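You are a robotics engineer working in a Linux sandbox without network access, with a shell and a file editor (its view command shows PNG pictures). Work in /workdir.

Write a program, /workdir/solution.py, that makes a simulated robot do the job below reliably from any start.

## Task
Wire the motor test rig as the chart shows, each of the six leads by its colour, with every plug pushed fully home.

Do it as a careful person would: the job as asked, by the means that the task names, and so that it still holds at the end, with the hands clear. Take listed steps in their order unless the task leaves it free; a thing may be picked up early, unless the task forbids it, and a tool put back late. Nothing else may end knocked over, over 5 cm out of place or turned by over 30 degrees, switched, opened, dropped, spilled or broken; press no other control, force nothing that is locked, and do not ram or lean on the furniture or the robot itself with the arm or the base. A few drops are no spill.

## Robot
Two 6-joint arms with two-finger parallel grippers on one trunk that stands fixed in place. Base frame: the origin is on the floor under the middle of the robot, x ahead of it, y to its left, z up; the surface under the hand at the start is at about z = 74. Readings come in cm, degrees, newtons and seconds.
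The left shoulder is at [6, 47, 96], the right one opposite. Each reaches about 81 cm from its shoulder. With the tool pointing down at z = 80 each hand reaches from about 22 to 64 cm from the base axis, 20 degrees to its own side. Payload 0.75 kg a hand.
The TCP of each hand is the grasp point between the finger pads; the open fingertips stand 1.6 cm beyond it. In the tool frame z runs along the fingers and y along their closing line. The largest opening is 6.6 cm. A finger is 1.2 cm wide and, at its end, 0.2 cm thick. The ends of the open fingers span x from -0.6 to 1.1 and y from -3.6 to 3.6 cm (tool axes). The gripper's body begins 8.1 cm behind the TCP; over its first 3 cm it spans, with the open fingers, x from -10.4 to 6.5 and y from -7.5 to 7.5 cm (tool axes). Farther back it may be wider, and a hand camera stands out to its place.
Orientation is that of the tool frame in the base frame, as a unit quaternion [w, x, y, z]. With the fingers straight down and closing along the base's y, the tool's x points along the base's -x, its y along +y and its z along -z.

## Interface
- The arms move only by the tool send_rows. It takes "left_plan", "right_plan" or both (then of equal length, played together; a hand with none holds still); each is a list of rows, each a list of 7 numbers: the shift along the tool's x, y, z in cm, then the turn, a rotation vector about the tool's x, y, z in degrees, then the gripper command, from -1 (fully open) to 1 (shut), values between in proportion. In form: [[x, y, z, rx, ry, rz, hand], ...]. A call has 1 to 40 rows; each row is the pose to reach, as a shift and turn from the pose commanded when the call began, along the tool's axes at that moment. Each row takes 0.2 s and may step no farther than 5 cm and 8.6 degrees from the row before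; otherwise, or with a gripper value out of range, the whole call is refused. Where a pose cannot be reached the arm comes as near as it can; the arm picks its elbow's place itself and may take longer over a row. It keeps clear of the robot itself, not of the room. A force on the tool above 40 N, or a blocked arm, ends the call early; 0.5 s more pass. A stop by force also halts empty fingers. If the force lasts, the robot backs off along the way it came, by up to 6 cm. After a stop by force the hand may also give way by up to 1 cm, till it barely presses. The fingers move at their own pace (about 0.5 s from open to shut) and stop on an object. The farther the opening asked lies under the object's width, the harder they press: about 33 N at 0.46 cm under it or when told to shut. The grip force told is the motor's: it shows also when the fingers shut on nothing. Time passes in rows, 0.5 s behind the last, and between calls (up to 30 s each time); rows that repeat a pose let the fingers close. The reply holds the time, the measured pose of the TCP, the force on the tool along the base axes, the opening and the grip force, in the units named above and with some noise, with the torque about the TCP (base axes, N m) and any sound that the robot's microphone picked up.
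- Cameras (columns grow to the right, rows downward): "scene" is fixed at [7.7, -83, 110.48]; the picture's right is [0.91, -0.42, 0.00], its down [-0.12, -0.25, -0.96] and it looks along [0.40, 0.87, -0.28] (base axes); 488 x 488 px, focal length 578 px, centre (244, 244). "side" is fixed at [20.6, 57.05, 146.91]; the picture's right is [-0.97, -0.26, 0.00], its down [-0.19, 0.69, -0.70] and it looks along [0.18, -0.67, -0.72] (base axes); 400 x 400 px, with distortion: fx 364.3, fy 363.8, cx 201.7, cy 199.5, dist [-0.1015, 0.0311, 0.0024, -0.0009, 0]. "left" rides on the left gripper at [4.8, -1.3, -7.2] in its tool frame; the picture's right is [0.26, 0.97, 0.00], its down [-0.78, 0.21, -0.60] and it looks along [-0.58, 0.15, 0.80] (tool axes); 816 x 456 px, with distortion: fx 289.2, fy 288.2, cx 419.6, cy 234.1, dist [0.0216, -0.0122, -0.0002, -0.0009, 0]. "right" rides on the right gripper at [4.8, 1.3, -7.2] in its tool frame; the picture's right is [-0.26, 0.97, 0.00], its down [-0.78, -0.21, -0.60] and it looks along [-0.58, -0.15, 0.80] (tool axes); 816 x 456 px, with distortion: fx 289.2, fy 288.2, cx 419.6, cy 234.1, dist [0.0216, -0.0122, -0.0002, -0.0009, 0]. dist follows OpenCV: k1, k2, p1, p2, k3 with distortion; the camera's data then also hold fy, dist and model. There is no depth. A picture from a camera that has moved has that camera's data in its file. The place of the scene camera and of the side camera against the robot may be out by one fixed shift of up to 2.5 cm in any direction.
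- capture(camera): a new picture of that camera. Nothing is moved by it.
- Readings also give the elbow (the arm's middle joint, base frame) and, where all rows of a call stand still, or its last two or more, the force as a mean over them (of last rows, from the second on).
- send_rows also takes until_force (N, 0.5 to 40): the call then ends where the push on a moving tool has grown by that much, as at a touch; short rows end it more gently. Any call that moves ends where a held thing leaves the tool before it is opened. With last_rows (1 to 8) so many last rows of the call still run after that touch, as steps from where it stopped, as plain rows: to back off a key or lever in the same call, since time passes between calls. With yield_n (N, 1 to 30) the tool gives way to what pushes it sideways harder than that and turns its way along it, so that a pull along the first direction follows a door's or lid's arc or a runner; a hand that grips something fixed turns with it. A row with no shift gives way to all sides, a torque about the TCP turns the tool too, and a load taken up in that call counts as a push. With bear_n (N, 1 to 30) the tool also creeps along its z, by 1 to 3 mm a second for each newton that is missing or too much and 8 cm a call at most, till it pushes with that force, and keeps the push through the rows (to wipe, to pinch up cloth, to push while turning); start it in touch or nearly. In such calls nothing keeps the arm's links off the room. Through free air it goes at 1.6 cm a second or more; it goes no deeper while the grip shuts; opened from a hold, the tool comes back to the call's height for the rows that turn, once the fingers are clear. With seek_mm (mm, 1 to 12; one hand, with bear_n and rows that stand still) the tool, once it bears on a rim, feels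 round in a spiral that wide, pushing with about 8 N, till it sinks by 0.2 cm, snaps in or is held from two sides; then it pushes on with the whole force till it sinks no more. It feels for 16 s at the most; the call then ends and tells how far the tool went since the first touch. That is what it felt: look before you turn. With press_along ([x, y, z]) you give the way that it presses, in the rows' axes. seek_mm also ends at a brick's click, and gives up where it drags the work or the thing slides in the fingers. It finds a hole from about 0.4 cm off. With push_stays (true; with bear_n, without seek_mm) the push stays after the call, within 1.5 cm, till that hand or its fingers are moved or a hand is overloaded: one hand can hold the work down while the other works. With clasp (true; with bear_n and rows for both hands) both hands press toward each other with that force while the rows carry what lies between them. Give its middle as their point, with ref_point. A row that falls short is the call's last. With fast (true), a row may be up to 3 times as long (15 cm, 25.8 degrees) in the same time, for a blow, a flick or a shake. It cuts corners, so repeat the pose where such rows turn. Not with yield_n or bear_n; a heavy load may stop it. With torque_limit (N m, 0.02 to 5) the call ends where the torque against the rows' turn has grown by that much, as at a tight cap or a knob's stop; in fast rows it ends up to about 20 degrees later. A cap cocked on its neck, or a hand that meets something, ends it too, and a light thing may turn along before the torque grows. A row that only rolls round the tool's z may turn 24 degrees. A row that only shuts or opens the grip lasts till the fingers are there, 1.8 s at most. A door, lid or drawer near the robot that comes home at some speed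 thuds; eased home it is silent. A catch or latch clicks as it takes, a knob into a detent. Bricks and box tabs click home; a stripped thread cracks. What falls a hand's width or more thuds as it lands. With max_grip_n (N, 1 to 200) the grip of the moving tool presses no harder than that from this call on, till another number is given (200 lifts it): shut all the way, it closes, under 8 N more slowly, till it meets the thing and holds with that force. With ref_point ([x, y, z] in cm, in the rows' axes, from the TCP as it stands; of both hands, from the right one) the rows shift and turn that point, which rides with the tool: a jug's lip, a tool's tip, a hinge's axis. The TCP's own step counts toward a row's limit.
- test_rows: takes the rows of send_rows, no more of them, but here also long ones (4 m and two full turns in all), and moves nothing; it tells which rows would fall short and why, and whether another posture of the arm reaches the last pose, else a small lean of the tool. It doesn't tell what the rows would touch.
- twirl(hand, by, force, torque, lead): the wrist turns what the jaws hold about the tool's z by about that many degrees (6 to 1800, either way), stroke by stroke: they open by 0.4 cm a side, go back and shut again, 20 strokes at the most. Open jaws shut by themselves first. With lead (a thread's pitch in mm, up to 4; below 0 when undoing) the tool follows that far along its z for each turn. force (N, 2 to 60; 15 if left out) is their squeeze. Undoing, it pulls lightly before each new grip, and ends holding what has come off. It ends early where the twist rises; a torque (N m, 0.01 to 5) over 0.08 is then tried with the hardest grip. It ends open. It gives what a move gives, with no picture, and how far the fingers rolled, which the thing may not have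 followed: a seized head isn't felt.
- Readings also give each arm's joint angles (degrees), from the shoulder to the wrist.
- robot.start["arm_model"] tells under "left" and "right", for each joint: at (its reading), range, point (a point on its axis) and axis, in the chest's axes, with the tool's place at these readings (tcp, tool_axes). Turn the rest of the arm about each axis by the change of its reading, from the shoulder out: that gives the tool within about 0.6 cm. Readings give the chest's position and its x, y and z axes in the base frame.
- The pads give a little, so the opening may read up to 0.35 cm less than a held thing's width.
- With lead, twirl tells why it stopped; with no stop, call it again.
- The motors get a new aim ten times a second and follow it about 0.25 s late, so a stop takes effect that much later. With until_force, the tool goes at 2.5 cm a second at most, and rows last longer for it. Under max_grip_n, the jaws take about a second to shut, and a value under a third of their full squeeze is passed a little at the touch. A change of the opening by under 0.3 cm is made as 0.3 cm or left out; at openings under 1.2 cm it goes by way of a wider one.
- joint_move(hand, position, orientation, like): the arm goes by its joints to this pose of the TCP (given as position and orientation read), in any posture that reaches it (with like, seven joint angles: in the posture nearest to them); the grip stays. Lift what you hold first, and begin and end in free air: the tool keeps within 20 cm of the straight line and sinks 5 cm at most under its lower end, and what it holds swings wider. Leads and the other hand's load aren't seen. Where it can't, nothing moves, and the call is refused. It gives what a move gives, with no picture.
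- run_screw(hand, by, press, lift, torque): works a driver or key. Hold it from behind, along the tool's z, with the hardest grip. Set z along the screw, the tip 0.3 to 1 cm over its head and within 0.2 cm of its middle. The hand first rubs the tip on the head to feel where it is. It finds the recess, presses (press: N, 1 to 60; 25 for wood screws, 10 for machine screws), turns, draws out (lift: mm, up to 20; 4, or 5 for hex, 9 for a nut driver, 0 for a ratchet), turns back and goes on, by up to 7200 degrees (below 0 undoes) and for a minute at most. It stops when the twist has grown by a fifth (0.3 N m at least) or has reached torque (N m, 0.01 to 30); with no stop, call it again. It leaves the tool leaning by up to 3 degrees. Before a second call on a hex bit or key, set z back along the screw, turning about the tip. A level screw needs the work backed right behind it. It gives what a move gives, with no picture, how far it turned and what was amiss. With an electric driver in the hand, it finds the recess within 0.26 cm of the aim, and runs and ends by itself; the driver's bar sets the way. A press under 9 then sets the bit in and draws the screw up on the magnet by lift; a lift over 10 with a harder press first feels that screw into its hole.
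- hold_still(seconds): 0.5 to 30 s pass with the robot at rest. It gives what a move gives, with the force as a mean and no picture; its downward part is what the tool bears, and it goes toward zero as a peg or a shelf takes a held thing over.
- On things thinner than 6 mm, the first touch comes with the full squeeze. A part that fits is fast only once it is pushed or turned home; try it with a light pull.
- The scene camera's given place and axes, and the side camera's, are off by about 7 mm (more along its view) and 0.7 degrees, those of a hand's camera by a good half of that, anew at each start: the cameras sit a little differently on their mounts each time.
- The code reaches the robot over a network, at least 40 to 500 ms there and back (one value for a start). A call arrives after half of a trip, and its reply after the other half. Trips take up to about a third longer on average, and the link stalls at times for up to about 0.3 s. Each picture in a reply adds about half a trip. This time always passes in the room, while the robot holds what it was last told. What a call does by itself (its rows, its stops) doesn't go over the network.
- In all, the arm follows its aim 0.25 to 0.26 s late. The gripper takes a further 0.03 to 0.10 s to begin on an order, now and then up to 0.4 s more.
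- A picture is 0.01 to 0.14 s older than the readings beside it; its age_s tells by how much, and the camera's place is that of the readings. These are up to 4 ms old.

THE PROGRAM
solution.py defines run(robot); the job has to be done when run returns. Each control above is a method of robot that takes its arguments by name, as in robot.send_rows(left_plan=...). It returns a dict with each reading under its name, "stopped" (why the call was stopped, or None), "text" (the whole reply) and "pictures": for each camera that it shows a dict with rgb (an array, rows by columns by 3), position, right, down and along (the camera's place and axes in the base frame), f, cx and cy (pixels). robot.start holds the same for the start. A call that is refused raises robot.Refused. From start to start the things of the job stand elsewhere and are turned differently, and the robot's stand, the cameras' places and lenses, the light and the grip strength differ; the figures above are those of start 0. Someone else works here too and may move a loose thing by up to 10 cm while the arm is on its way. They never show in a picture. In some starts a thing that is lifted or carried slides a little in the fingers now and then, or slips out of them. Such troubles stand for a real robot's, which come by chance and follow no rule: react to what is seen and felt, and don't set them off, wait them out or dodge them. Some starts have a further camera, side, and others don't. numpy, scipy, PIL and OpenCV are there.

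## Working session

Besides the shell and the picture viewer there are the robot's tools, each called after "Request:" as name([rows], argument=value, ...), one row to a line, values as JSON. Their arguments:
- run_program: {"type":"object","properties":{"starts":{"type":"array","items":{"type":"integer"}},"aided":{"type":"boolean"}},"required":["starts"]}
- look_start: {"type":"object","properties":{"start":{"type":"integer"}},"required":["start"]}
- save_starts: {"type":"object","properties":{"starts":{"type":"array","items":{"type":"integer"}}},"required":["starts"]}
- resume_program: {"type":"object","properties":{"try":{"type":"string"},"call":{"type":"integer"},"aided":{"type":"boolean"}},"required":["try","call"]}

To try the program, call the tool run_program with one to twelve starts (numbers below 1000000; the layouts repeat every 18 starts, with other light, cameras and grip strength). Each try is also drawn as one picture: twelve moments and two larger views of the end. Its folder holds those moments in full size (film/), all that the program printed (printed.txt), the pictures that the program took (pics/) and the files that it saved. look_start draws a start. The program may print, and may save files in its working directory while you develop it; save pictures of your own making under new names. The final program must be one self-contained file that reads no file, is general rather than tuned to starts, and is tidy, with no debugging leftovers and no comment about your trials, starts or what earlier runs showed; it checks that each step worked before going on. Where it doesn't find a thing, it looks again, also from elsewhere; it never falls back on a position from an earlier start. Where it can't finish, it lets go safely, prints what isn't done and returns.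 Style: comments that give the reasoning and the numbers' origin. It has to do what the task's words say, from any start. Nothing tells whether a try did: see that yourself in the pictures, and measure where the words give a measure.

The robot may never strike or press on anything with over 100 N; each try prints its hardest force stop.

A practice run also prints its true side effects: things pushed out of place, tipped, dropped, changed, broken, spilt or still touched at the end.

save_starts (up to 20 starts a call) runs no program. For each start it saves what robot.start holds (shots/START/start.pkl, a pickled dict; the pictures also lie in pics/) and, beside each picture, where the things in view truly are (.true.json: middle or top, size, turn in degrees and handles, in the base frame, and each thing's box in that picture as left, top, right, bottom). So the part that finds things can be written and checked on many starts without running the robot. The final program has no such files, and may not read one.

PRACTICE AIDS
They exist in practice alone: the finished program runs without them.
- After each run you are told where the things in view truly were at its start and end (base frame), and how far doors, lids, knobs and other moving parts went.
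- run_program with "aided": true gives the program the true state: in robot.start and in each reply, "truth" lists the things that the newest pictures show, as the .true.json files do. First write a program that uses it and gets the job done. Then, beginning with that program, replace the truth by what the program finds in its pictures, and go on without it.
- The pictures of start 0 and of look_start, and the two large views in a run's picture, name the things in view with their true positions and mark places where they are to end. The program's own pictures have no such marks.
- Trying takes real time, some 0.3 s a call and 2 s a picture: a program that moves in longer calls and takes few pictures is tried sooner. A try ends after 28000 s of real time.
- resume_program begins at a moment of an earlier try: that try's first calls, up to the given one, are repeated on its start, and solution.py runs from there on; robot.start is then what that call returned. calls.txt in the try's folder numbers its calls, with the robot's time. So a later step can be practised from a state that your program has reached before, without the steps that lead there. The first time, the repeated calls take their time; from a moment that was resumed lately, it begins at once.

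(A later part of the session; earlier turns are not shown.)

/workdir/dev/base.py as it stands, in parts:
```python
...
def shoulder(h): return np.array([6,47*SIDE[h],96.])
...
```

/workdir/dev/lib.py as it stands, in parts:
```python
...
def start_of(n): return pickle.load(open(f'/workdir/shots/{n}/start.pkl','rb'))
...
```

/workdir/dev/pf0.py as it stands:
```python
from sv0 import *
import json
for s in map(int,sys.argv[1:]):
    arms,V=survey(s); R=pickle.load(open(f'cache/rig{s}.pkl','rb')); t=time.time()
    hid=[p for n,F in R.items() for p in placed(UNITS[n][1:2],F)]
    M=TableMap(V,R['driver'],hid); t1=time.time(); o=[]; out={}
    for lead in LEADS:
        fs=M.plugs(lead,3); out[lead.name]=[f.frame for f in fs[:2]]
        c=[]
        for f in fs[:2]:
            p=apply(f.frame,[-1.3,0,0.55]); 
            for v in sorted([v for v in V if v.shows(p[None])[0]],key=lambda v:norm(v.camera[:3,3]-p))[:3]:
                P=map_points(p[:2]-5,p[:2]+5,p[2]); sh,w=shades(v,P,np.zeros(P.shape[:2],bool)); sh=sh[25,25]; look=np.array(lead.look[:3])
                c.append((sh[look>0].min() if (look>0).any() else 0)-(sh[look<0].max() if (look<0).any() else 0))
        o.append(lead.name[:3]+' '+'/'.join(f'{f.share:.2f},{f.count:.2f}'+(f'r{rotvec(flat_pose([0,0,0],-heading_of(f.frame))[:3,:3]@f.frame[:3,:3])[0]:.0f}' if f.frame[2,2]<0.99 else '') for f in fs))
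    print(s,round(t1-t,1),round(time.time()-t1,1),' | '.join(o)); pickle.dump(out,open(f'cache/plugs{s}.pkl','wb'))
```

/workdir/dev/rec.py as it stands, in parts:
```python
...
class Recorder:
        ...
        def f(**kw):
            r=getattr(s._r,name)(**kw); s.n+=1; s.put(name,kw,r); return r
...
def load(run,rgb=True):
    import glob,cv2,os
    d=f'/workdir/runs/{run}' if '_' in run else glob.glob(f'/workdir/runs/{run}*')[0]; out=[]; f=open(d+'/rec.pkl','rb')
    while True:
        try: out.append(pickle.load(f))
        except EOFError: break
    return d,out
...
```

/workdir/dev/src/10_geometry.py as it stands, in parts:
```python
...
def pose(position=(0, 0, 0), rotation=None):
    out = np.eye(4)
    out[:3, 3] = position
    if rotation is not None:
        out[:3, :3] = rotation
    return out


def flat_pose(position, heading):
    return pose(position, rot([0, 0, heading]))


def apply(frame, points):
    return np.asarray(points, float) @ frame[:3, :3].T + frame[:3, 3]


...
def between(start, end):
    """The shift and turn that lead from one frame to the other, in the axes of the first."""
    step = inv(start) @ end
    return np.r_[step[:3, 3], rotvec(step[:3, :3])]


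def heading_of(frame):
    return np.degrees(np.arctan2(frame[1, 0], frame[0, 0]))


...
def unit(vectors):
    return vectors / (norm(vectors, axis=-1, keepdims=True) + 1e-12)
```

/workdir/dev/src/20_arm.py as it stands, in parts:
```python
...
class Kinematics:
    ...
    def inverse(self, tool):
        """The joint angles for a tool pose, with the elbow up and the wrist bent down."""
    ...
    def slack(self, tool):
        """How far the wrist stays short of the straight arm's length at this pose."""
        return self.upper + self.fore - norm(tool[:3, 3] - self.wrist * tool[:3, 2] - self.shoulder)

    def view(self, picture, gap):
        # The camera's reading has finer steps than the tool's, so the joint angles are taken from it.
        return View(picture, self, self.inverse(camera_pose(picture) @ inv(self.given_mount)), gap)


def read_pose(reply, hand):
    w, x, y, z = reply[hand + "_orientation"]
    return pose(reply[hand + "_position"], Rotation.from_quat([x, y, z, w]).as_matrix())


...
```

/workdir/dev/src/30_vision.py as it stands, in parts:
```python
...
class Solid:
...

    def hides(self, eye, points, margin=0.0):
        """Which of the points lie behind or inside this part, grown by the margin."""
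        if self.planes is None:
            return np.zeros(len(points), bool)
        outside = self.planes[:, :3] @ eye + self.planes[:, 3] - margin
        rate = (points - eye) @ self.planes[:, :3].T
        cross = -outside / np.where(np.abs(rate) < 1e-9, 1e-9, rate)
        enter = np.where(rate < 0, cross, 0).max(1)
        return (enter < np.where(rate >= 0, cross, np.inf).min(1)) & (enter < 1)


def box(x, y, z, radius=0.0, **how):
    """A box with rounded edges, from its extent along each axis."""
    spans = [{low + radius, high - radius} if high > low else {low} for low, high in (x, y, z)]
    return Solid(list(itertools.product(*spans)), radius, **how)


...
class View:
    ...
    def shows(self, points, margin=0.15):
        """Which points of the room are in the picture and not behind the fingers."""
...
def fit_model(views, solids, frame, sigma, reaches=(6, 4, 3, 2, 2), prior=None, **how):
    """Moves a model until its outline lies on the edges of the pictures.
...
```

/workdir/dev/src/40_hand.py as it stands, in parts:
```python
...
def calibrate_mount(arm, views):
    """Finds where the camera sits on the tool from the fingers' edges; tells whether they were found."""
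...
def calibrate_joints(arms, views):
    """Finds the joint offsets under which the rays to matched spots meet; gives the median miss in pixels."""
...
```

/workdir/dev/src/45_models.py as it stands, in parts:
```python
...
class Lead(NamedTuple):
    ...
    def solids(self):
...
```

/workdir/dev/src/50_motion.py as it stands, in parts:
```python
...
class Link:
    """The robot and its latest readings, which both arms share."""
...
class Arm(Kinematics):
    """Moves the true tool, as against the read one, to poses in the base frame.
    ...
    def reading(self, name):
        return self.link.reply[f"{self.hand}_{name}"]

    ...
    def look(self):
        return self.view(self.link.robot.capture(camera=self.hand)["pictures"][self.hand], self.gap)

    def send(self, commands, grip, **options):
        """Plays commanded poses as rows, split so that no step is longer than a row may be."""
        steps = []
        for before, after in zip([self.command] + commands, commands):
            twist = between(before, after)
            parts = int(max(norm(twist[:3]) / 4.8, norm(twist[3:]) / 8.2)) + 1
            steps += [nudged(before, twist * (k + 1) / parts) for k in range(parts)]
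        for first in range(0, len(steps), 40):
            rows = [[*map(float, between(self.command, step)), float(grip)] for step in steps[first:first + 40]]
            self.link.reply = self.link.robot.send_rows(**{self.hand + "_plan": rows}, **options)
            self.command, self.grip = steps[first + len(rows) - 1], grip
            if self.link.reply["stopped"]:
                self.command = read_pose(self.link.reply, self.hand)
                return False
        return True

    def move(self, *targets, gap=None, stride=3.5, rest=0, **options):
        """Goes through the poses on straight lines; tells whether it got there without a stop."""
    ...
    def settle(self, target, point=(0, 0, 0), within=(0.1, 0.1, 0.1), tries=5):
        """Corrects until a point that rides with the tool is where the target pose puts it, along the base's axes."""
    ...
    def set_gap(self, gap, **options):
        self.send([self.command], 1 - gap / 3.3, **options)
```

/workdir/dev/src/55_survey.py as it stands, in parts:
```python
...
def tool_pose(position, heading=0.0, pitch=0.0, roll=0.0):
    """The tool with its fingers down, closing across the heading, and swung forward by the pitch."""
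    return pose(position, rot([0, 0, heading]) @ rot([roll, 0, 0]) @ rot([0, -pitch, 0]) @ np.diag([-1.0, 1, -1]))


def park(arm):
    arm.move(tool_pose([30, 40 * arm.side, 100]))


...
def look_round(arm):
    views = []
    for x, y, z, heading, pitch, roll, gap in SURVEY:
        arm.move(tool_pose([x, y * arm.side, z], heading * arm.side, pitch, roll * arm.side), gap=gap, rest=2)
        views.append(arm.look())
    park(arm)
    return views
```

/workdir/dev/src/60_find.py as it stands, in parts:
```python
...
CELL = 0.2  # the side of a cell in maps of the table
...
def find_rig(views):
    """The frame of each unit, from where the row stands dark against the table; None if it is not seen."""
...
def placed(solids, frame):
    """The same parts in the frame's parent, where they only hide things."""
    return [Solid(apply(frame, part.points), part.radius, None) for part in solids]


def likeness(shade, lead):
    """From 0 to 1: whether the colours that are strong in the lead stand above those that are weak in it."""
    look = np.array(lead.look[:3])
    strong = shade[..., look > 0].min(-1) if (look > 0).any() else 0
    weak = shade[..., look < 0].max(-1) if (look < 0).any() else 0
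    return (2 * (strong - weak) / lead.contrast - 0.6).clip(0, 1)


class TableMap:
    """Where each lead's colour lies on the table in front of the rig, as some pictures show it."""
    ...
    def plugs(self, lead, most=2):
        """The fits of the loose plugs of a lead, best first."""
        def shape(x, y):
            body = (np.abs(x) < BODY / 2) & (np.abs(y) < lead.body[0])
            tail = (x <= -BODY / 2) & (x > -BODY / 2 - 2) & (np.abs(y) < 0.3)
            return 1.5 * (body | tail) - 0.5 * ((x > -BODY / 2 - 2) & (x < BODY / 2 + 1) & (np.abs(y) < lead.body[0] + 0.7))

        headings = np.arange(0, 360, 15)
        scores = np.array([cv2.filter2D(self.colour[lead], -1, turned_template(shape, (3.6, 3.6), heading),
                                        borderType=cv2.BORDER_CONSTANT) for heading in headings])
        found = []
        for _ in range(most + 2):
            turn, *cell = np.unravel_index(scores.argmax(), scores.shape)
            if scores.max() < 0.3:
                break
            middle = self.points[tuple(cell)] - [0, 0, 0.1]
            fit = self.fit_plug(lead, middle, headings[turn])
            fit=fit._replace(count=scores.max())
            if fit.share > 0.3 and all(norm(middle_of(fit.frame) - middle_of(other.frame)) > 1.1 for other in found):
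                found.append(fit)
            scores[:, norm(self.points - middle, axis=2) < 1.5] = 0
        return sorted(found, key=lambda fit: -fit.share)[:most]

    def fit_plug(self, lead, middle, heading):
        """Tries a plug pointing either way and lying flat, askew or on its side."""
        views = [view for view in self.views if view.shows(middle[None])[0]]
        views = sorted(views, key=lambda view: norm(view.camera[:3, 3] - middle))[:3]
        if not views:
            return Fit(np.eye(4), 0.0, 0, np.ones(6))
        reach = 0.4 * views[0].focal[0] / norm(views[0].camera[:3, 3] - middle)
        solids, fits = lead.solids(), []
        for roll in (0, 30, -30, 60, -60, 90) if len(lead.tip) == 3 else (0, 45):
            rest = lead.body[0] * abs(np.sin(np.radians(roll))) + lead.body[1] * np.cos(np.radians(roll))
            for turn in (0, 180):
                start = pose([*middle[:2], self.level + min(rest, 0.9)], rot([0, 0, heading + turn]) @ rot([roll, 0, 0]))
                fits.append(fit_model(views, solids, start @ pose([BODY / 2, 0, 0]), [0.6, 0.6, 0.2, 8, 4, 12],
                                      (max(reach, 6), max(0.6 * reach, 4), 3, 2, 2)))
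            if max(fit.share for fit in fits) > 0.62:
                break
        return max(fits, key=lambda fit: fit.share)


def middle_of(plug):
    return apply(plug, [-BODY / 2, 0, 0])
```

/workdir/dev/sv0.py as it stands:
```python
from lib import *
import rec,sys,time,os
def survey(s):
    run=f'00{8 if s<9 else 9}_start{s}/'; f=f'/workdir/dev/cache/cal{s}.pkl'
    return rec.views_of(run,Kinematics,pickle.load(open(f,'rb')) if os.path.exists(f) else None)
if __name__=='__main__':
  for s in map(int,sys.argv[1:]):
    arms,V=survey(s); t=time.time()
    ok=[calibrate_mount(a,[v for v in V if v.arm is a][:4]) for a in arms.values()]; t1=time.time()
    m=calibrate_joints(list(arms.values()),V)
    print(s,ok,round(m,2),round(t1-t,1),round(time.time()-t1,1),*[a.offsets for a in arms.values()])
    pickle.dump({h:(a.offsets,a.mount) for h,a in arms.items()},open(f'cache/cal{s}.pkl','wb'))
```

View /workdir/v/a.png

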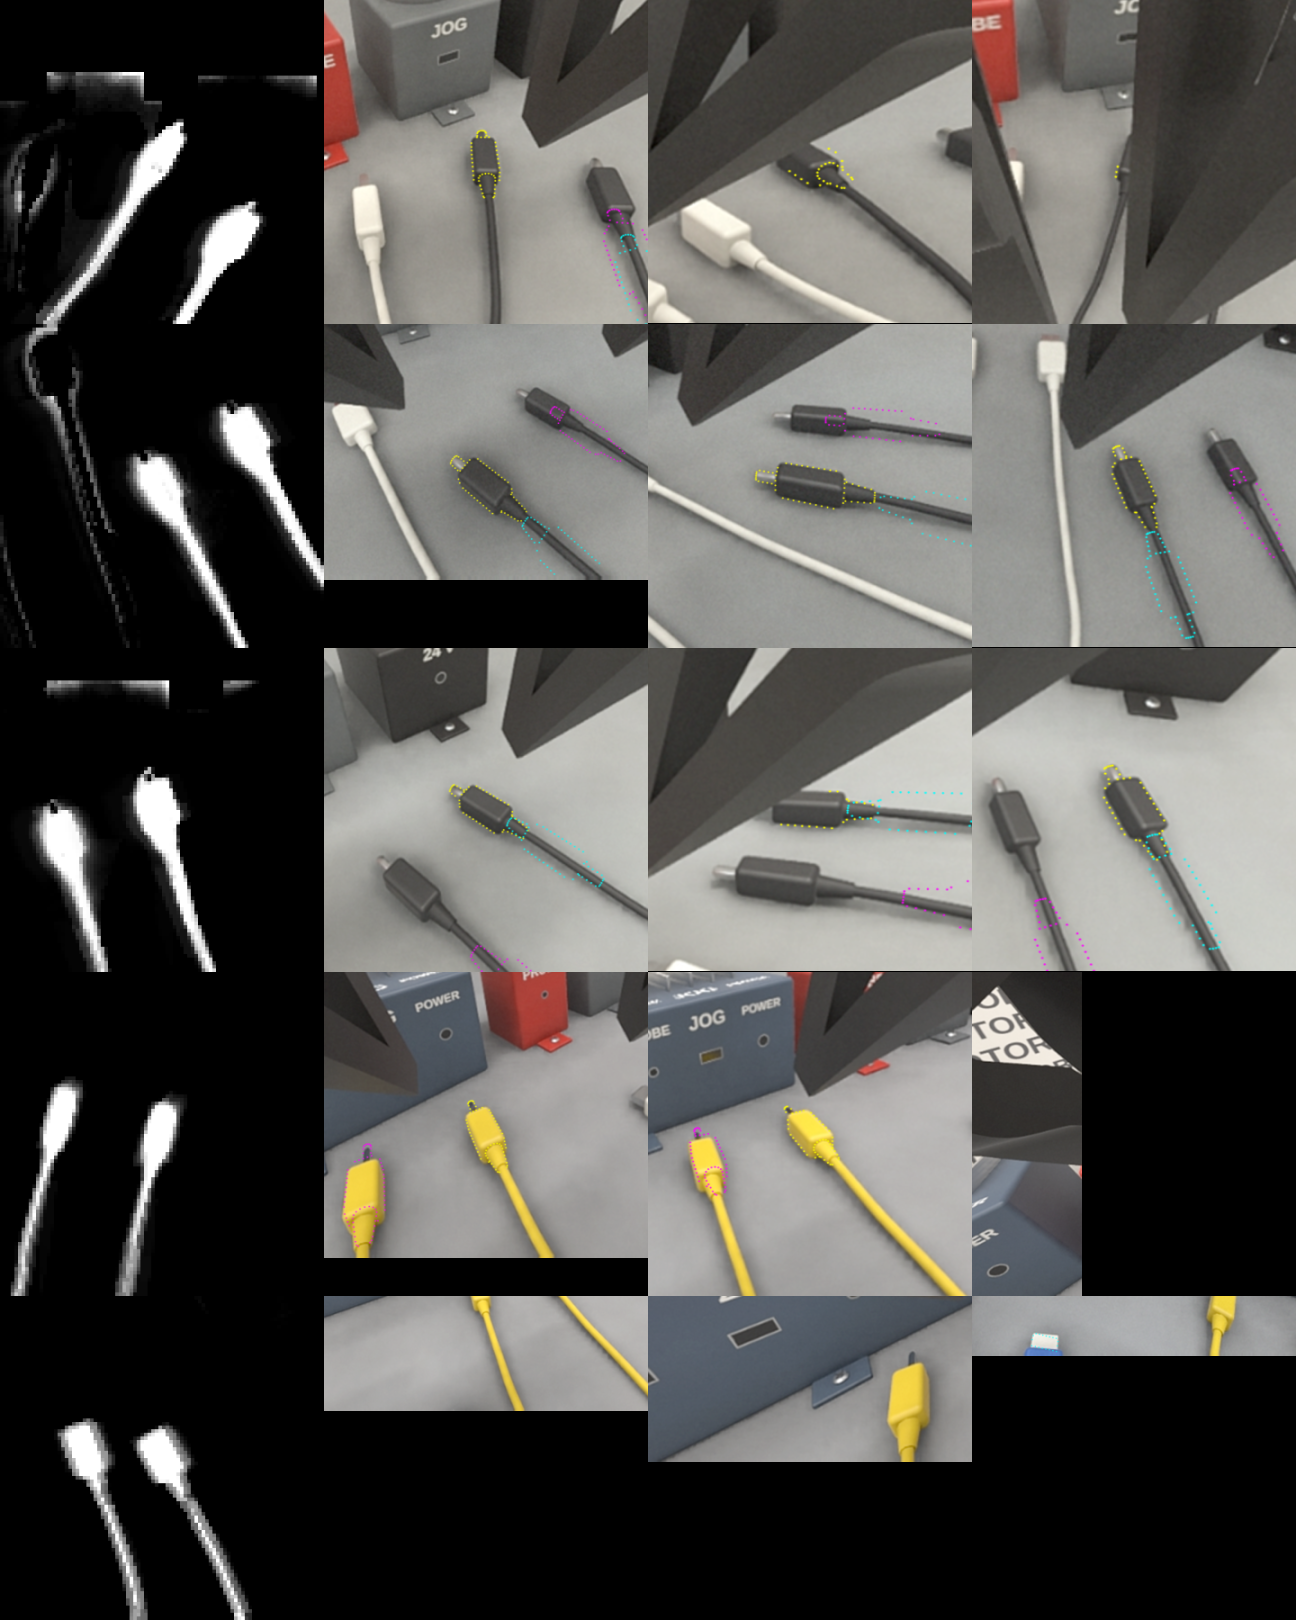

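```bash
cd /workdir/dev; export OMP_NUM_THREADS=1; python - <<'E'
s=open('src/60_find.py').read()
s=s.replace("""    return (2 * (strong - weak) / lead.contrast - 0.6).clip(0, 1)
""","""    lead_over = (strong - weak).astype(np.float32)
    # Measured against the strongest spot within a centimetre, which keeps a thing apart from its own shadow.
    peak = np.maximum(cv2.dilate(cv2.blur(lead_over, (2, 2)), np.ones((11, 11))), lead.contrast)
    return ((lead_over / peak - 0.5) / 0.3).clip(0, 1)
""")
s=s.replace("""            return 1.5 * (body | tail) - 0.5 * ((x > -BODY / 2 - 2) & (x < BODY / 2 + 1) & (np.abs(y) < lead.body[0] + 0.7))
""","""            rim = (np.abs(x) < BODY / 2 + 0.3) & (np.abs(y) < lead.body[0] + 0.3) | (x < 0) & (np.abs(y) < 0.6)
            around = (x > -BODY / 2 - 2) & (x < BODY / 2 + 1.2) & (np.abs(y) < lead.body[0] + 0.9) & ~rim
            return body * (0.3 + np.abs(y) / lead.body[0]) + 0.6 * tail - 0.4 * around
""")
s=s.replace("""        views = sorted(views, key=lambda view: norm(view.camera[:3, 3] - middle))[:3]
""","""        views = sorted(views, key=lambda view: norm(view.camera[:3, 3] - middle))
        views = [view for view in views if view.arm is views[0].arm][:3]
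""")
s=s.replace("views = [view for view in self.views if view.shows(middle[None])[0]]","views = [view for view in self.views if view.shows(middle + [(0.8, 0, 0), (-0.8, 0, 0)], 0.4).all()]")
open('src/60_find.py','w').write(s)
E
(python pf0.py 0 1 2 3 4 5 6 7 8 > /tmp/a.txt &  python pf0.py 9 10 11 12 13 14 15 16 17 > /tmp/b.txt; wait); cat /tmp/a.txt /tmp/b.txt | tr -s ' ' | sed 's/0\././g'
```

```text
0 1.7 3.6 red .95,.77/.92,.80/.38,.42r30 | gre .90,.81/.82,.81 | blu .89,.92/.86,.88/.41,.62r-36 | yel .83,.85/.81,.76 | whi .78,.77/.77,.77 | bla .81,.73/.70,.77/.32,.46
1 1.6 3.4 red .97,.79/.94,.77/.44,.43r53 | gre .90,.83/.89,.80/.30,.48r63 | blu .93,.88/.92,.84/.35,.52r31 | yel .84,.80/.79,.73 | whi .89,.73/.84,.76/.35,.44r-63 | bla .82,.74/.80,.72
2 1.6 3.9 red .85,.83/.83,.80/.47,.54r93 | gre .92,.76/.90,.77 | blu .87,.88/.84,.88/.42,.54r88 | yel .90,.69/.72,.63 | whi .84,.72/.82,.77 | bla .90,.58/.76,.65/.55,.40r41
3 1.9 4.2 red .80,.82/.78,.85/.44,.55r62 | gre .76,.86/.67,.82 | blu .84,.88/.81,.86/.47,.56r89 | yel .81,.74/.77,.79 | whi .89,.75/.86,.68/.34,.44r-68 | bla .74,.66/.74,.54/.38,.39r44
4 2.0 3.4 red .95,.78/.90,.85 | gre .93,.74/.90,.78/.40,.33r58 | blu .93,.87/.89,.90 | yel .88,.85/.88,.80/.30,.49r47 | whi .83,.74/.78,.69 | bla .87,.68/.81,.65/.44,.35
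5 1.7 3.7 red .94,.87/.91,.84 | gre .87,.83/.86,.84/.33,.50r31 | blu .94,.89/.90,.89/.33,.52r-59 | yel .95,.68/.91,.70 | whi .87,.73/.87,.73 | bla .82,.50/.55,.54/.37,.37r46
6 1.6 4.1 red .86,.86/.83,.90/.38,.51r62 | gre .95,.83/.77,.78/.35,.45r33 | blu .85,.86/.79,.91/.34,.54r-35 | yel .80,.76/.76,.76/.40,.48r40 | whi .91,.53r90/.88,.49r89/.34,.36r83 | bla .72,.68/.68,.65/.32,.43
7 2.4 4.6 red .81,.83/.78,.82/.38,.52r91 | gre .96,.76/.88,.77 | blu .79,.83/.77,.87/.37,.54r-62 | yel .91,.89/.83,.84/.35,.51r50 | whi .85,.71/.72,.73 | bla .88,.61/.74,.63
8 1.6 3.4 red .93,.76/.83,.83/.37,.51r65 | gre .90,.81/.82,.79/.37,.43r65 | blu .94,.91/.93,.88/.41,.50r-61 | yel .77,.77/.76,.83/.36,.56r54 | whi .91,.75/.91,.75 | bla .87,.66/.87,.62/.43,.38r43
9 1.7 3.7 red .89,.80/.88,.82/.38,.51r-59 | gre .91,.76/.84,.81/.31,.52r55 | blu .84,.87/.82,.93 | yel .86,.73/.83,.75/.36,.51 | whi .91,.77/.89,.75/.35,.43r-62 | bla .80,.58/.70,.73r12/.48,.37r38
10 1.6 3.5 red .87,.79/.84,.88 | gre .94,.84/.81,.79/.35,.50r33 | blu .83,.91/.81,.87 | yel .87,.81/.84,.82/.40,.55r43 | whi .85,.74/.83,.76 | bla .84,.73/.75,.65/.42,.43r44
11 1.6 3.9 red .83,.89/.79,.77/.39,.54r92 | gre .83,.84/.79,.89 | blu .96,.84/.95,.79 | yel .81,.84/.81,.78/.40,.56r50 | whi .91,.71/.78,.72/.35,.41r-27 | bla .85,.61/.85,.69/.38,.34r45
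12 1.9 4.4 red .92,.75/.89,.82 | gre .91,.82/.84,.84/.32,.48r64 | blu .91,.90/.85,.84 | yel .84,.67/.83,.70 | whi .92,.76/.85,.80 | bla .84,.61/.80,.62/.34,.36
13 2.0 3.4 red .90,.89/.82,.65/.39,.61r58 | gre .87,.86/.84,.89/.40,.56r-63 | blu .82,.88/.81,.85/.40,.59r60 | yel .83,.75/.81,.77 | whi .85,.79/.82,.75/.36,.45r-34 | bla .82,.68/.75,.70/.32,.37
14 1.7 3.3 red .95,.84/.93,.80/.38,.50r60 | gre .90,.84/.88,.81/.33,.49r40 | blu .88,.84/.86,.92/.38,.54r-26 | yel .89,.65/.78,.66/.39,.35 | whi .90,.82/.85,.86/.32,.45r58 | bla .91,.74/.85,.69/.36,.42r47
15 1.7 4.1 red .89,.79/.88,.80/.47,.55r57 | gre .96,.79/.93,.83/.30,.48r38 | blu .93,.91/.83,.87 | yel .83,.82/.82,.79/.45,.58r45 | whi .84,.79/.82,.76/.41,.45r-40 | bla .88,.61/.86,.63
16 2.4 4.5 red .84,.87/.81,.84/.49,.53r65 | gre .90,.77/.88,.74/.34,.47r32 | blu .89,.90/.87,.84/.38,.55r90 | yel .86,.79/.84,.76 | whi .89,.76/.85,.70 | bla .92,.71/.89,.62
17 1.6 3.6 red .97,.84/.84,.90/.47,.49r61 | gre .92,.82/.84,.81 | blu .85,.91/.76,.88/.41,.57r60 | yel .80,.63/.76,.59 | whi .90,.72/.87,.76/.38,.47r-59 | bla .84,.62/.78,.69/.36,.39
```

```bash
cd /workdir/dev; export OMP_NUM_THREADS=1; python - <<'E'
s=open('src/60_find.py').read()
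s=s.replace("            fit=fit._replace(count=scores.max())\n","").replace("if fit.share > 0.3 and all(","if fit.share > 0.52 and all(")
s=s.replace("""            scores[:, norm(self.points - middle, axis=2) < 1.5] = 0
""","""            if sum(fit.share > 0.68 for fit in found) >= most:
                break
            scores[:, norm(self.points - middle, axis=2) < 1.5] = 0
""")
s=s.replace("""        return max(fits, key=lambda fit: fit.share)


def middle_of""","""        best = max(fits, key=lambda fit: fit.share * min(1, fit.count / 40))
        return best._replace(frame=uprighted(best.frame, lead))


def roll_of(plug):
    return np.degrees(np.arctan2(plug[2, 1], plug[2, 2]))


def uprighted(plug, lead):
    \"\"\"Of the frames that show the same shape, the one that is rolled least.\"\"\"
    period = 180 if len(lead.tip) == 3 else 90
    return plug @ pose(rotation=rot([-period * np.round(roll_of(plug) / period), 0, 0]))


def middle_of""")
open('src/60_find.py','w').write(s)

s=open('src/30_vision.py').read()
s=s.replace('''    def hides(self''','''    def holds(self, points, margin=0.0):
        return (points @ self.planes[:, :3].T + self.planes[:, 3] < margin).all(1)

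    def hides(self''')
open('src/30_vision.py','w').write(s)

s=open('src/50_motion.py').read()
s=s.replace("""            if self.link.reply["stopped"]:
                self.command = read_pose(self.link.reply, self.hand)
                return False
""","""            stop = self.link.reply["stopped"]
            if stop or "bear_n" in options:
                self.command = reached = read_pose(self.link.reply, self.hand)
                if stop and "row's line" in stop:
                    self.command = min(steps, key=lambda step: norm(step[:3, 3] - reached[:3, 3]))
                return False
""")
open('src/50_motion.py','w').write(s)
E
cat > src/70_plan.py <<'E'
# ------------------------------------------------------------------ planning a hold

# The gripper's body with the camera, from the robot's description.
PALM = box((-10.4, 7.0), (-7.5, 7.5), (-12, -8.1), look=None)
PITCHES = (10, 15, 20, 25, 30, 35, 40, 45)


class Socket(NamedTuple):
    lead: Lead
    unit: str

    def frame(self, units):
        """Where the plug's frame lies once it is home."""
        if self.unit == "driver":
            return units[self.unit] @ pose([0, self.lead.port, SOCKET_HEIGHT])
        return units[self.unit] @ pose([-0.045 if UNITS[self.unit] is MOTOR else 0, 0, SOCKET_HEIGHT])


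SOCKETS = [Socket(lead, name) for lead in LEADS for name in ("driver", lead.device)]


def hold(pitch, below, back=1.45):
    """The tool in a plug's frame, with the fingertips that far below its axis and behind its front."""
    axes = tool_pose((0, 0, 0), 0, pitch)[:3, :3]
    lowest = min((axes @ [x, 0, 1.67])[2] for x in (-0.14, 0.86))
    return pose([-back - (axes @ [0.35, 0, 1.2])[0], 0, -below - lowest], axes)


def raised(frame, by):
    return pose([0, 0, by]) @ frame


def hand_parts(gap):
    """The hand's parts, each with the mirroring and shift that lead from the tool's frame to its own."""
    return [(PALM, np.ones(3), np.zeros(3))] + [(part, np.array([1, side, 1]), np.array([0, gap / 2, 0]))
                                                for part in FINGER for side in (1, -1)]


def within_reach(arm, tool):
    """Whether the arm gets there short of being straight, and clear of the wrist's singular posture."""
    joints = arm.inverse(tool)
    return (arm.slack(tool) > 1.8 and joints[4] > 14 and abs(joints[3]) < 75
            and (joints > arm.limits[:, 0] + 12).all() and (joints < arm.limits[:, 1] - 12).all())


def clear_of_rig(tool, row, gap):
    """Whether the hand stays before the units or above them, and short of the chart behind them."""
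    edge = np.linspace(FINGER_EDGES[0, 0], FINGER_EDGES[0, 1], 8)
    points = np.vstack([PALM.points] + [(part + [0, gap / 2, 0]) * [1, side, 1] for side in (1, -1)
                                        for part in (edge, FINGER[0].points, FINGER[2].points)])
    depth, _, height = apply(inv(row) @ tool, points).T
    # The casings are up to 7.4 cm high; set back by a centimetre, knobs and flags reach 10.5 cm.
    return bool(((depth < -0.15) | (height > 7.8) & (depth < 0.9) | (height > 11.5) & (depth < 8.5)).all())


def touches(tool, gap, points, margin):
    local = apply(inv(tool), points)
    return any(part.holds(local * mirror - shift, margin).any() for part, mirror, shift in hand_parts(gap))
E
cat > src/80_job.py <<'E'
# ------------------------------------------------------------------ the job

def note(*words):
    print(*words)


class Job:
    def __init__(self, robot):
        self.link = Link(robot)
        self.arms = [Arm("left", self.link), Arm("right", self.link)]
        self.working = None
        self.units, self.loose, self.plugged = None, {}, set()

    @property
    def row(self):
        return self.units["driver"]

    @property
    def table(self):
        return self.row[2, 3] - 0.05

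    # ---- getting about

    def use(self, arm):
        """The arms share the middle of the table, so only one is out at a time."""
        if self.working not in (None, arm):
            self.travel(self.working, parked(self.working), gap=6.6)
        self.working = arm

    def travel(self, arm, target, gap=None, height=10.0):
        """Goes up, across and down, above the plugs that are in their sockets."""
        def above(tool):
            return raised(tool, max(0, self.table + height - tool[2, 3]))

        if above(arm.tool)[2, 3] > arm.tool[2, 3] + 1:
            arm.move(above(arm.tool))
        return arm.move(above(target), target, gap=gap)

    # ---- looking

    def survey(self):
        left, right = self.arms
        right.move(parked(right))
        views = look_round(left) + look_round(right)
        ok = [calibrate_mount(arm, [view for view in views if view.arm is arm][:4]) for arm in self.arms]
        miss = calibrate_joints(self.arms, views)
        self.units = find_rig(views)
        note("survey", ok, miss, self.row[:3, 3])
        self.map = self.table_map(views)
        self.loose = {lead: [fit.frame for fit in self.map.plugs(lead)] for lead in LEADS}

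    def plugged_parts(self, but=None):
        return [part for socket in self.plugged - {but} for part in placed(socket.lead.solids(), socket.frame(self.units))]

    def table_map(self, views, **region):
        tabs = [part for name, frame in self.units.items() for part in placed(UNITS[name][1:2], frame)]
        return TableMap(views, raised(self.row, -0.05), tabs + self.plugged_parts(), **region)

    def look_down(self, x, y):
        """A picture from above a place on the table, taken by the arm on that side."""
        arm = self.working if self.working and y * self.working.side > -6 else self.arms[int(y < 0)]
        target = tool_pose([min(x, self.row[0, 3] - 11), y, self.table + 14], 0, -12)
        while arm.slack(target) < 3:
            target[:2, 3] += unit(arm.shoulder[:2] - target[:2, 3])
        self.use(arm)
        self.travel(arm, target, gap=6.6)
        return arm.look()

    def refind(self, lead):
        """Looks for a lead's loose plugs, first where they last lay and then along the whole row."""
        missing = sum(socket.lead is lead and socket not in self.plugged for socket in SOCKETS)
        last = np.mean([middle_of(plug) for plug in self.loose[lead]] or [apply(self.row, [-12, 2 * lead.port, 0])], 0)
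        sweep = [apply(self.row, [depth, along, 0]) for along in range(-39, 40, 13) for depth in (-13, -24)]
        views = []
        for place in [last] + sorted(sweep, key=lambda place: norm(place - last)):
            views.append(self.look_down(*place[:2]))
            self.map = self.table_map(views[-4:])
            found = self.map.plugs(lead, missing)
            note("  refind", lead.name, [(middle_of(f.frame), round(heading_of(f.frame)), round(roll_of(f.frame)), round(f.share, 2)) for f in found])
            if len(found) == missing or found and len(views) >= 3:
                break
        self.loose[lead] = [fit.frame for fit in found]

    # ---- planning

    def grasp_pose(self, plug, pitch):
        """Level whatever the plug's roll, as the jaws square it up; the fingertips end 2 mm above the table."""
        middle = middle_of(plug)
        return flat_pose(middle, heading_of(plug)) @ pose([BODY / 2, 0, 0]) @ hold(pitch, min(middle[2] - self.table - 0.2, 0.6))

    def can_grasp(self, arm, lead, plug, pitch):
        tool, gap = self.grasp_pose(plug, pitch), 2 * lead.body[0] + 1
        taken = np.array([apply(socket.frame(self.units), [-back, 0, 0]) for socket in self.plugged
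                          for back in (0.7, 2, 3.3)]).reshape(-1, 3)
        return (within_reach(arm, tool) and within_reach(arm, raised(tool, 8)) and clear_of_rig(tool, self.row, gap)
                and not touches(tool, gap, taken, 0.8))

    def can_insert(self, arm, socket, pitch):
        tool = socket.frame(self.units) @ hold(pitch, 0.4)
        return within_reach(arm, tool) and clear_of_rig(tool, self.row, 2.7)

    def direct(self, plug, socket):
        """The best (cost, arm, pitch) to take a plug straight to a socket, or None."""
        if abs(roll_of(plug)) > 46:
            return None
        ways = [(abs(pitch - 30) / 5 + max(0, 8 - arm.slack(socket.frame(self.units) @ hold(pitch, 0.4))), arm, pitch)
                for arm in self.arms for pitch in PITCHES
                if self.can_insert(arm, socket, pitch) and self.can_grasp(arm, socket.lead, plug, pitch)]
        return min(ways, key=lambda way: way[0], default=None)

    # ---- handling

    def sight_socket(self, arm, socket, pitch):
        """Pictures of the socket from the posture in which it will be entered, so that the arm's errors cancel."""
        self.use(arm)
        home, views = socket.frame(self.units), []
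        for shift in ((-3.0, 1.0 * arm.side, 3.0), (-4.0, 0, 1.0)):
            self.travel(arm, home @ pose(shift) @ hold(pitch, 0.4), gap=4.5 if views else 6.6, height=7)
            views.append(arm.look())
        return views

    def fit_socket(self, socket, views, held=None):
        frame = self.units[socket.unit]
        others = placed(self.plugged_parts(socket), inv(frame))

        def parts(view):
            return UNITS[socket.unit] + others + (placed(socket.lead.solids(), inv(frame) @ view.tool @ held)
                                                  if view.gap < 2 else [])

        fit = fit_model(views, parts, frame, [0.3, 0.3, 0.2, 0.5, 0.5, 0.7], (8, 5, 3, 2, 2))
        note("  socket", round(fit.share, 2), fit.count, between(frame, fit.frame), fit.spread[:3])
        return socket.frame({socket.unit: fit.frame})

    def pick(self, arm, lead, plug, pitch):
        """Takes a plug up; gives its pose in the tool's frame, or None."""
        self.use(arm)
        self.travel(arm, raised(self.grasp_pose(plug, pitch), 3.5), gap=2 * lead.body[0] + 1.6)
        views = [arm.look()]
        fit = fit_model(views, lead.solids(), plug, [0.4, 0.4, 0.15, 5, 3, 6], (14, 9, 5, 3, 2))
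        note("  hover", round(fit.share, 2), fit.count, between(plug, fit.frame))
        if fit.share < 0.5:
            return None
        plug = fit.frame
        target = self.grasp_pose(plug, pitch)
        arm.move(raised(target, 1.4), gap=2 * lead.body[0] + 1.0)
        arm.settle(raised(target, 1.2), within=(0.2, 0.2, 0.4), tries=2)
        arm.move(target)
        arm.settle(target, within=(0.15, 0.15, 0.12), tries=3)
        views.append(arm.look())
        fit = fit_model(views[1:], lead.solids(), plug, [0.15, 0.15, 0.1, 3, 2, 3], (8, 5, 3, 2))
        note("  down", round(fit.share, 2), fit.count, between(plug, fit.frame), "miss", between(target, arm.tool))
        arm.set_gap(0)
        held = inv(arm.tool) @ fit.frame
        note("  shut", arm.gap, arm.reading("gripper_force"))
        return held

    def squared(self, held):
        """The jaws centre a plug and set two of its faces against the pads."""
        ahead = unit(held[:3, 0] * [1, 0, 1])
        across = np.array([0, np.sign(held[1, 1]), 0])
        frame = pose(middle_of(held) * [1, 0, 1], np.c_[ahead, across, np.cross(ahead, across)])
        return frame @ pose([BODY / 2, 0, 0])

    def in_hand(self, arm, lead, held):
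        view = arm.look()
        prior = view.tool @ self.squared(held)
        fit = fit_model([view], lead.solids(), prior, [0.15, 0.05, 0.15, 1, 4, 1], (10, 6, 4, 2, 2))
        note("  in hand", round(fit.share, 2), fit.count, between(prior, fit.frame), arm.gap)
        return inv(view.tool) @ fit.frame, view

    def insert(self, arm, socket, held, views):
        lead, length = socket.lead, socket.lead.tip[0]
        home = self.fit_socket(socket, views)

        def aim(distance):
            return home @ pose([-length - distance, 0, 0]) @ inv(held)

        def where():
            return between(home, arm.tool @ held @ pose([length, 0, 0]))

        self.travel(arm, aim(2.0))
        for attempt in range(3):
            for distance in (2.0, 0.9):
                arm.move(aim(distance))
                held, view = self.in_hand(arm, lead, held)
                views = views + [view]
            home = self.fit_socket(socket, views, held)
            arm.settle(aim(0.35), apply(held, [length, 0, 0]), (0.2, 0.07, 0.07), tries=6)
            note("  ready", where())
            arm.move(aim(-length), stride=0.2, until_force=9)
            note("  touch", where(), self.link.reply.get("heard"))
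            arm.send([arm.command] * 3, 1, bear_n=28, seek_mm=3, press_along=list(arm.tool[:3, :3].T @ home[:3, 0]))
            heard = self.link.reply.get("heard")
            note("  seek", where(), heard, self.link.reply["stopped"][30:75], arm.reading("mean force"), self.link.reply["time_s"])
            if heard or where()[0] > length - 0.1:
                break
            arm.look()
            arm.move(pose(-2 * home[:3, 0]) @ arm.tool)
        arm.set_gap(2 * lead.body[0] + 0.9)
        view = arm.look()
        fit = fit_model([view], lead.solids()[::2] + placed(UNITS[socket.unit], inv(home) @ self.units[socket.unit])[:0], home, [0.3, 0.05, 0.05, 2 if len(lead.tip) == 3 else 20, 2, 2], (8, 5, 3, 2))
        note("  seated", round(fit.share, 2), between(home, fit.frame))
        arm.move(pose([-0.5, 0, 2.5]) @ arm.tool)
        return True

    def wire(self, lead):
        for attempt in range(6):
            sockets = [socket for socket in SOCKETS if socket.lead is lead and socket not in self.plugged]
            if not sockets:
                return
            self.refind(lead)
            ways = []
            for plug, socket in itertools.product(self.loose[lead], sockets):
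                way = self.direct(plug, socket)
                others = [(p, s) for p, s in itertools.product(self.loose[lead], sockets) if p is not plug and s is not socket]
                if way:
                    carry = sum(norm(p[:3, 3] - s.frame(self.units)[:3, 3]) ** 2 for p, s in others + [(plug, socket)]) / 20
                    ways.append((way[0] + carry + 20 * sum(self.direct(p, s) is None for p, s in others), *way[1:], plug, socket))
            if not ways:
                note("NO WAY", lead.name)
                return
            _, arm, pitch, plug, socket = min(ways, key=lambda way: way[0])
            note(lead.name, "->", socket.unit, arm.hand, pitch, "t", self.link.reply["time_s"], "call", self.link.robot.n)
            views = self.sight_socket(arm, socket, pitch)
            held = self.pick(arm, lead, plug, pitch)
            if held is not None and self.insert(arm, socket, held, views):
                self.plugged.add(socket)
                self.loose[lead] = [other for other in self.loose[lead] if other is not plug]


def run(robot):
    job = Job(robot)
    job.survey()
    for k in (2, 0, 1, 3, 4, 5):
        job.wire(LEADS[k])
    job.use(None)
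E
python - <<'E'
s=open('src/55_survey.py').read()
s=s.replace("""def park(arm):
    arm.move(tool_pose([30, 40 * arm.side, 100]))""","""def parked(arm):
    return tool_pose([30, 40 * arm.side, 100], 0, -10)""").replace("    park(arm)\n","    arm.move(parked(arm))\n")
open('src/55_survey.py','w').write(s)
E
cat > mk.py <<'E'
"""builds a development solution.py: the parts + recorder + log"""
import glob
src=''.join(open(f).read()+'\n\n' for f in sorted(glob.glob('/workdir/dev/src/*.py')))
src+='''
import sys, time, traceback
sys.path.insert(0, '/workdir/dev')
from rec import Recorder
np.set_printoptions(precision=2, suppress=True, linewidth=200, legacy='1.25')
_log = open('log.txt', 'w'); _run = run
def note(*words): print(*words, file=_log, flush=True)
def run(robot):
    try: _run(Recorder(robot))
    except Exception:
        note(traceback.format_exc()); raise
'''
open('/workdir/solution.py','w').write(src)
E
python mk.py; python - <<'E'
from sv0 import *
class FR: pass
for s in range(18):
    r=FR(); r.start=start_of(s); J=Job(r); J.units=pickle.load(open(f'cache/rig{s}.pkl','rb')); P=pickle.load(open(f'cache/plugs{s}.pkl','rb')); o=[]
    for so in SOCKETS:
        w=[J.direct(uprighted(p,so.lead),so) for p in P[so.lead.name]]
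        o.append('/'.join(f'{x[1].hand[0]}{x[2]}' if x else '---' for x in w))
    print(f'{s:2}',' '.join(o))
E
```

```text
 0 l30/l30 l30/l30 ---/--- l25/l30 r30/r30 ---/l30 r30/r30 r30/r30 r30/r30 r30/r30 r30/r25 r25/r25
 1 l30/l30 l30/l30 ---/--- l15/l15 ---/r30 l30/l30 r30/r30 r30/r30 r20/r15 r20/r15 r25/r30 r20/r20
 2 ---/--- l30/--- ---/--- l30/l30 r30/--- ---/--- r30/r30 r30/r30 r30/r30 r25/r25 r20/--- r20/---
 3 ---/--- l35/l30 ---/--- l30/l30 r40/r40 ---/--- r30/r30 r30/r30 r20/r25 r20/r25 r10/r10 r10/r10
 4 l30/l30 l30/l30 ---/--- l25/l20 r30/--- l30/l30 r30/r30 r30/r30 r15/r15 r15/r15 r15/r15 r15/r15
 5 ---/--- l30/l30 ---/--- l30/l30 r30/r30 ---/--- r30/r30 r30/r30 r25/r30 r25/r25 r10/r15 r10/r15
 6 r30/--- l35/l30 ---/--- l30/l25 r30/r30 r30/r30 r20/r30 r20/r25 ---/--- ---/--- r25/r15 r25/r15
 7 ---/--- l30/l30 ---/--- l25/l30 r30/r30 ---/--- r30/r30 r30/r30 r30/r30 r25/r25 r15/r15 r15/r15
 8 l30/l30 l30/l30 ---/--- l15/l25 r30/r30 l30/l30 r30/r30 r30/r30 r20/r30 r20/r30 r25/r15 r20/r15
 9 r35/r35 l30/--- ---/--- l30/l30 r30/r30 ---/--- r30/r30 r30/r30 r20/r20 r20/r20 r10/r10 r10/r10
10 l20/l20 l20/l20 l15/l15 l15/l15 l30/l30 l30/l30 l30/--- r30/r30 ---/r35 r30/r30 r30/r30 r30/r30
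11 l30/l30 l30/l30 l45/l45 l30/l30 r30/r30 ---/l30 r30/r30 r30/r30 r30/r25 r30/r25 r15/r10 r15/r10
12 l30/l30 l30/l30 l15/l15 l15/l15 l30/l30 l30/l30 r30/r30 r30/r30 r30/r30 r30/r30 r20/r15 r20/r15
13 ---/--- l30/l30 ---/--- l30/l30 ---/r35 l35/--- r30/r30 r30/r30 r20/r20 r20/r20 r15/r15 r15/r15
14 ---/r35 l30/l30 ---/--- l20/l20 r30/--- l30/l30 r30/r20 r30/r20 r20/r15 r20/r15 r10/r15 r10/r15
15 ---/--- l30/l30 ---/--- l30/l20 r35/r35 ---/l35 r30/r30 r30/r30 r20/r25 r20/r25 r20/r15 r20/r15
16 ---/--- l30/l30 ---/--- l30/l30 r30/r30 ---/l35 r30/r30 r30/r30 r30/r30 r25/r25 r15/r15 r15/r15
17 ---/--- l30/l30 ---/--- l15/l25 ---/--- l30/l30 r30/r30 r30/r30 r15/r20 r15/r20 r15/r15 r15/r15
```

```bash
cd /workdir/dev; export OMP_NUM_THREADS=1; python - <<'E'
s=open('src/70_plan.py').read()
s=s.replace("joints[4] > 14 and abs(joints[3]) < 75","joints[4] > 16 and abs(joints[3]) < 110")
open('src/70_plan.py','w').write(s)
s=open('src/80_job.py').read()
s=s.replace("if abs(roll_of(plug)) > 46:","if on_its_side(plug, socket.lead):")
s=s.replace("""    # ---- handling
""","""    def clutter(self, spot):
        \"\"\"How much lies where a plug and the fingers around it would come, as the latest map has it.\"\"\"
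        along, across, _ = apply(inv(spot), self.map.points.reshape(-1, 3)).T
        cells = ((along > -BODY - 2) & (along < 2) & (np.abs(across) < 2.2)).reshape(self.map.weight.shape)
        taken = np.max([colour[cells] for colour in self.map.colour.values()], axis=0)
        return np.where(self.map.weight[cells] > 1e-9, taken, 0.15).sum() * CELL ** 2

    def staging(self, plug, socket):
        \"\"\"The best (cost, arm, pitch, spot) to lay a plug down from where it can go straight to its socket, or None.\"\"\"
        lead, ways = socket.lead, []
        takers = [(arm, pitch) for arm in self.arms for pitch in (0, 10, 20, 30, 40) if self.can_grasp(arm, lead, plug, pitch)]
        givers = [(arm, pitch) for arm in self.arms for pitch in PITCHES if self.can_insert(arm, socket, pitch)]
        anchors = [other.frame(self.units)[:3, 3] for other in self.plugged if other.lead is lead]
        for depth, along in itertools.product(np.arange(-8, -21, -2.0), np.arange(-40, 41, 2.0)):
            place = np.r_[apply(self.row, [depth, along, 0])[:2], self.table + lead.body[1]]
            spot, far = flat_pose(place, heading_of(self.row)), norm(place - plug[:3, 3])
            if far > 32 or any(norm(place - anchor) > 31 for anchor in anchors):
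                continue
            # The cable may turn the plug and pull it back a little when it is let go.
            astray = [spot @ flat_pose([0, 2 * side, 0], 15 * turn) for side in (1, -1) for turn in (1, -1)]
            if all(any(self.can_grasp(arm, lead, pose_, pitch) for arm, pitch in givers) for pose_ in astray):
                ways += [(far + 4 * self.clutter(spot) + abs(pitch - 20) / 10, arm, pitch, spot) for arm, pitch in takers
                         if self.can_grasp(arm, lead, spot, pitch)]
        return min(ways, key=lambda way: way[0], default=None)

    # ---- handling

    def lay_down(self, arm, lead, held, spot):
        \"\"\"Puts the held plug on a spot; one that was taken on its side is tipped past its balance.\"\"\"
        held = self.squared(held)
        if abs(held[1, 1]) < 0.7:
            spot = raised(spot, 0.5) @ pose(rotation=rot([np.sign(roll_of(arm.tool @ held)) * 45, 0, 0]))
        target = raised(spot, 0.1) @ inv(held)
        self.travel(arm, raised(target, 1.5), height=7)
        arm.look()
        arm.move(target)
        arm.set_gap(2 * lead.body[0] + 1.2)
        arm.look()
        arm.move(arm.tool @ pose([0, 0, -3]))
""")
s=s.replace("""        ahead = unit(held[:3, 0] * [1, 0, 1])
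        across = np.array([0, np.sign(held[1, 1]), 0])
        frame = pose(middle_of(held) * [1, 0, 1], np.c_[ahead, across, np.cross(ahead, across)])
        return frame @ pose([BODY / 2, 0, 0])
""","""        ahead, closing = unit(held[:3, 0] * [1, 0, 1]), np.array([0.0, 1, 0])
        # A flat plug ends on its broad faces if it met the pads more than 35 degrees askew.
        across = np.sign(held[1, 1]) * closing if abs(held[1, 1]) > 0.8 else np.sign(held[1, 2]) * np.cross(closing, ahead)
        frame = pose(middle_of(held) * [1, 0, 1], np.c_[ahead, across, np.cross(ahead, across)])
        return frame @ pose([BODY / 2, 0, 0])
""")
s=s.replace("""            if not ways:
                note("NO WAY", lead.name)
                return
""","""            if not ways:
                self.stage(lead, sockets)
                continue
""")
s=s.replace("""    def wire(self, lead):
""","""    def stage(self, lead, sockets):
        def best():
            ways = [(way, plug) for plug, socket in itertools.product(self.loose[lead], sockets)
                    for way in [self.staging(plug, socket)] if way]
            return min(ways, key=lambda way: way[0][0], default=None)

        way = best()
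        if way:
            self.map = self.table_map(self.map.views + [self.look_down(*way[0][3][:2, 3])])
            way = best()
        if not way:
            note("NO WAY", lead.name)
            return
        (cost, arm, pitch, spot), plug = way
        note(lead.name, "staged", arm.hand, pitch, plug[:3, 3], "to", spot[:3, 3], round(cost, 1), "t", self.link.reply["time_s"], "call", self.link.robot.n)
        held = self.pick(arm, lead, plug, pitch)
        if held is not None:
            self.lay_down(arm, lead, held, spot)
            self.loose[lead] = [spot if other is plug else other for other in self.loose[lead]]

    def wire(self, lead):
""")
open('src/80_job.py','w').write(s)
s=open('src/60_find.py').read()
s=s.replace("def uprighted(",'''def on_its_side(plug, lead):
    return len(lead.tip) == 3 and abs(roll_of(plug)) > 30


def uprighted(''')
open('src/60_find.py','w').write(s)
E
python mk.py
```

```text
(no output)
```

Request:
run_program(starts=[0])

```text
start 0: the program crashed; ended at 262 s after 168 calls; force stops 1, the hardest at 40 N; side effects: ww red lead b is still touched; ww blue lead is still touched; picture: runs/010_start0/film.png
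truly, at the start (base frame, cm): red lead middle [28.5, 16.4, 74.3]; red plug middle [40.5, 16.6, 74.6], turned -103.0 degrees; red plug middle [39.3, 11.1, 74.6], turned -103.0 degrees; green lead middle [31.8, 25.3, 74.3]; green plug middle [43.6, 27.2, 74.6], turned -94.0 degrees; green plug middle [43.2, 21.6, 74.6], turned -94.0 degrees; blue lead middle [34.4, -3.6, 74.5]; blue plug middle [43.2, 4.6, 74.6], turned -64.0 degrees; blue plug middle [45.7, -0.1, 74.6], turned -57.0 degrees; yellow lead middle [33.6, -7.5, 74.5]; yellow plug middle [46.1, -9.4, 74.6], turned -112.0 degrees; yellow plug middle [43.0, -14.6, 74.6], turned -108.0 degrees; white lead middle [32.7, -15.5, 74.3]; white plug middle [43.7, -20.1, 74.6], turned -126.0 degrees; white plug middle [40.4, -24.6, 74.6], turned -126.0 degrees; black lead middle [32.4, -33.3, 74.3]
truly, at the end (base frame, cm): red lead middle [38.7, 13.3, 75.5]; red plug middle [50.1, 20.5, 77.9], turned -90.0 degrees; red plug middle [49.3, 5.0, 76.9], turned -90.0 degrees; green lead middle [31.8, 25.3, 74.3]; green plug middle [43.6, 27.2, 74.6], turned -94.0 degrees; green plug middle [43.2, 21.6, 74.6], turned -94.0 degrees; blue lead middle [44.2, 2.9, 76.2]; blue plug middle [49.9, 12.2, 78.1], turned -82.0 degrees; blue plug middle [50.1, -3.2, 78.0], turned -89.0 degrees; yellow lead middle [40.8, 1.7, 75.1]; yellow plug middle [46.5, -9.2, 74.6], turned -162.0 degrees; yellow plug middle [40.9, -10.5, 74.7], turned -163.0 degrees; white lead middle [32.7, -15.5, 74.3]; white plug middle [43.7, -20.1, 74.6], turned -126.0 degrees; white plug middle [40.4, -24.6, 74.6], turned -126.0 degrees; black lead middle [32.4, -33.3, 74.3]
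Traceback (most recent call last):
  File "solution.py", line 1160, in run
    try: _run(Recorder(robot))
         ~~~~^^^^^^^^^^^^^^^^^
  File "solution.py", line 1148, in run
    job.wire(LEADS[k])
    ~~~~~~~~^^^^^^^^^^
  File "solution.py", line 1139, in wire
    if held is not None and self.insert(arm, socket, held, views):
                            ~~~~~~~~~~~^^^^^^^^^^^^^^^^^^^^^^^^^^
  File "solution.py", line 1087, in insert
    note("  seek", where(), heard, self.link.reply["stopped"][30:75], arm.reading("mean force"), self.link.reply["time_s"])
                                   ~~~~~~~~~~~~~~~~~~~~~~~~~~^^^^^^^
TypeError: 'NoneType' object is not subscriptable
```

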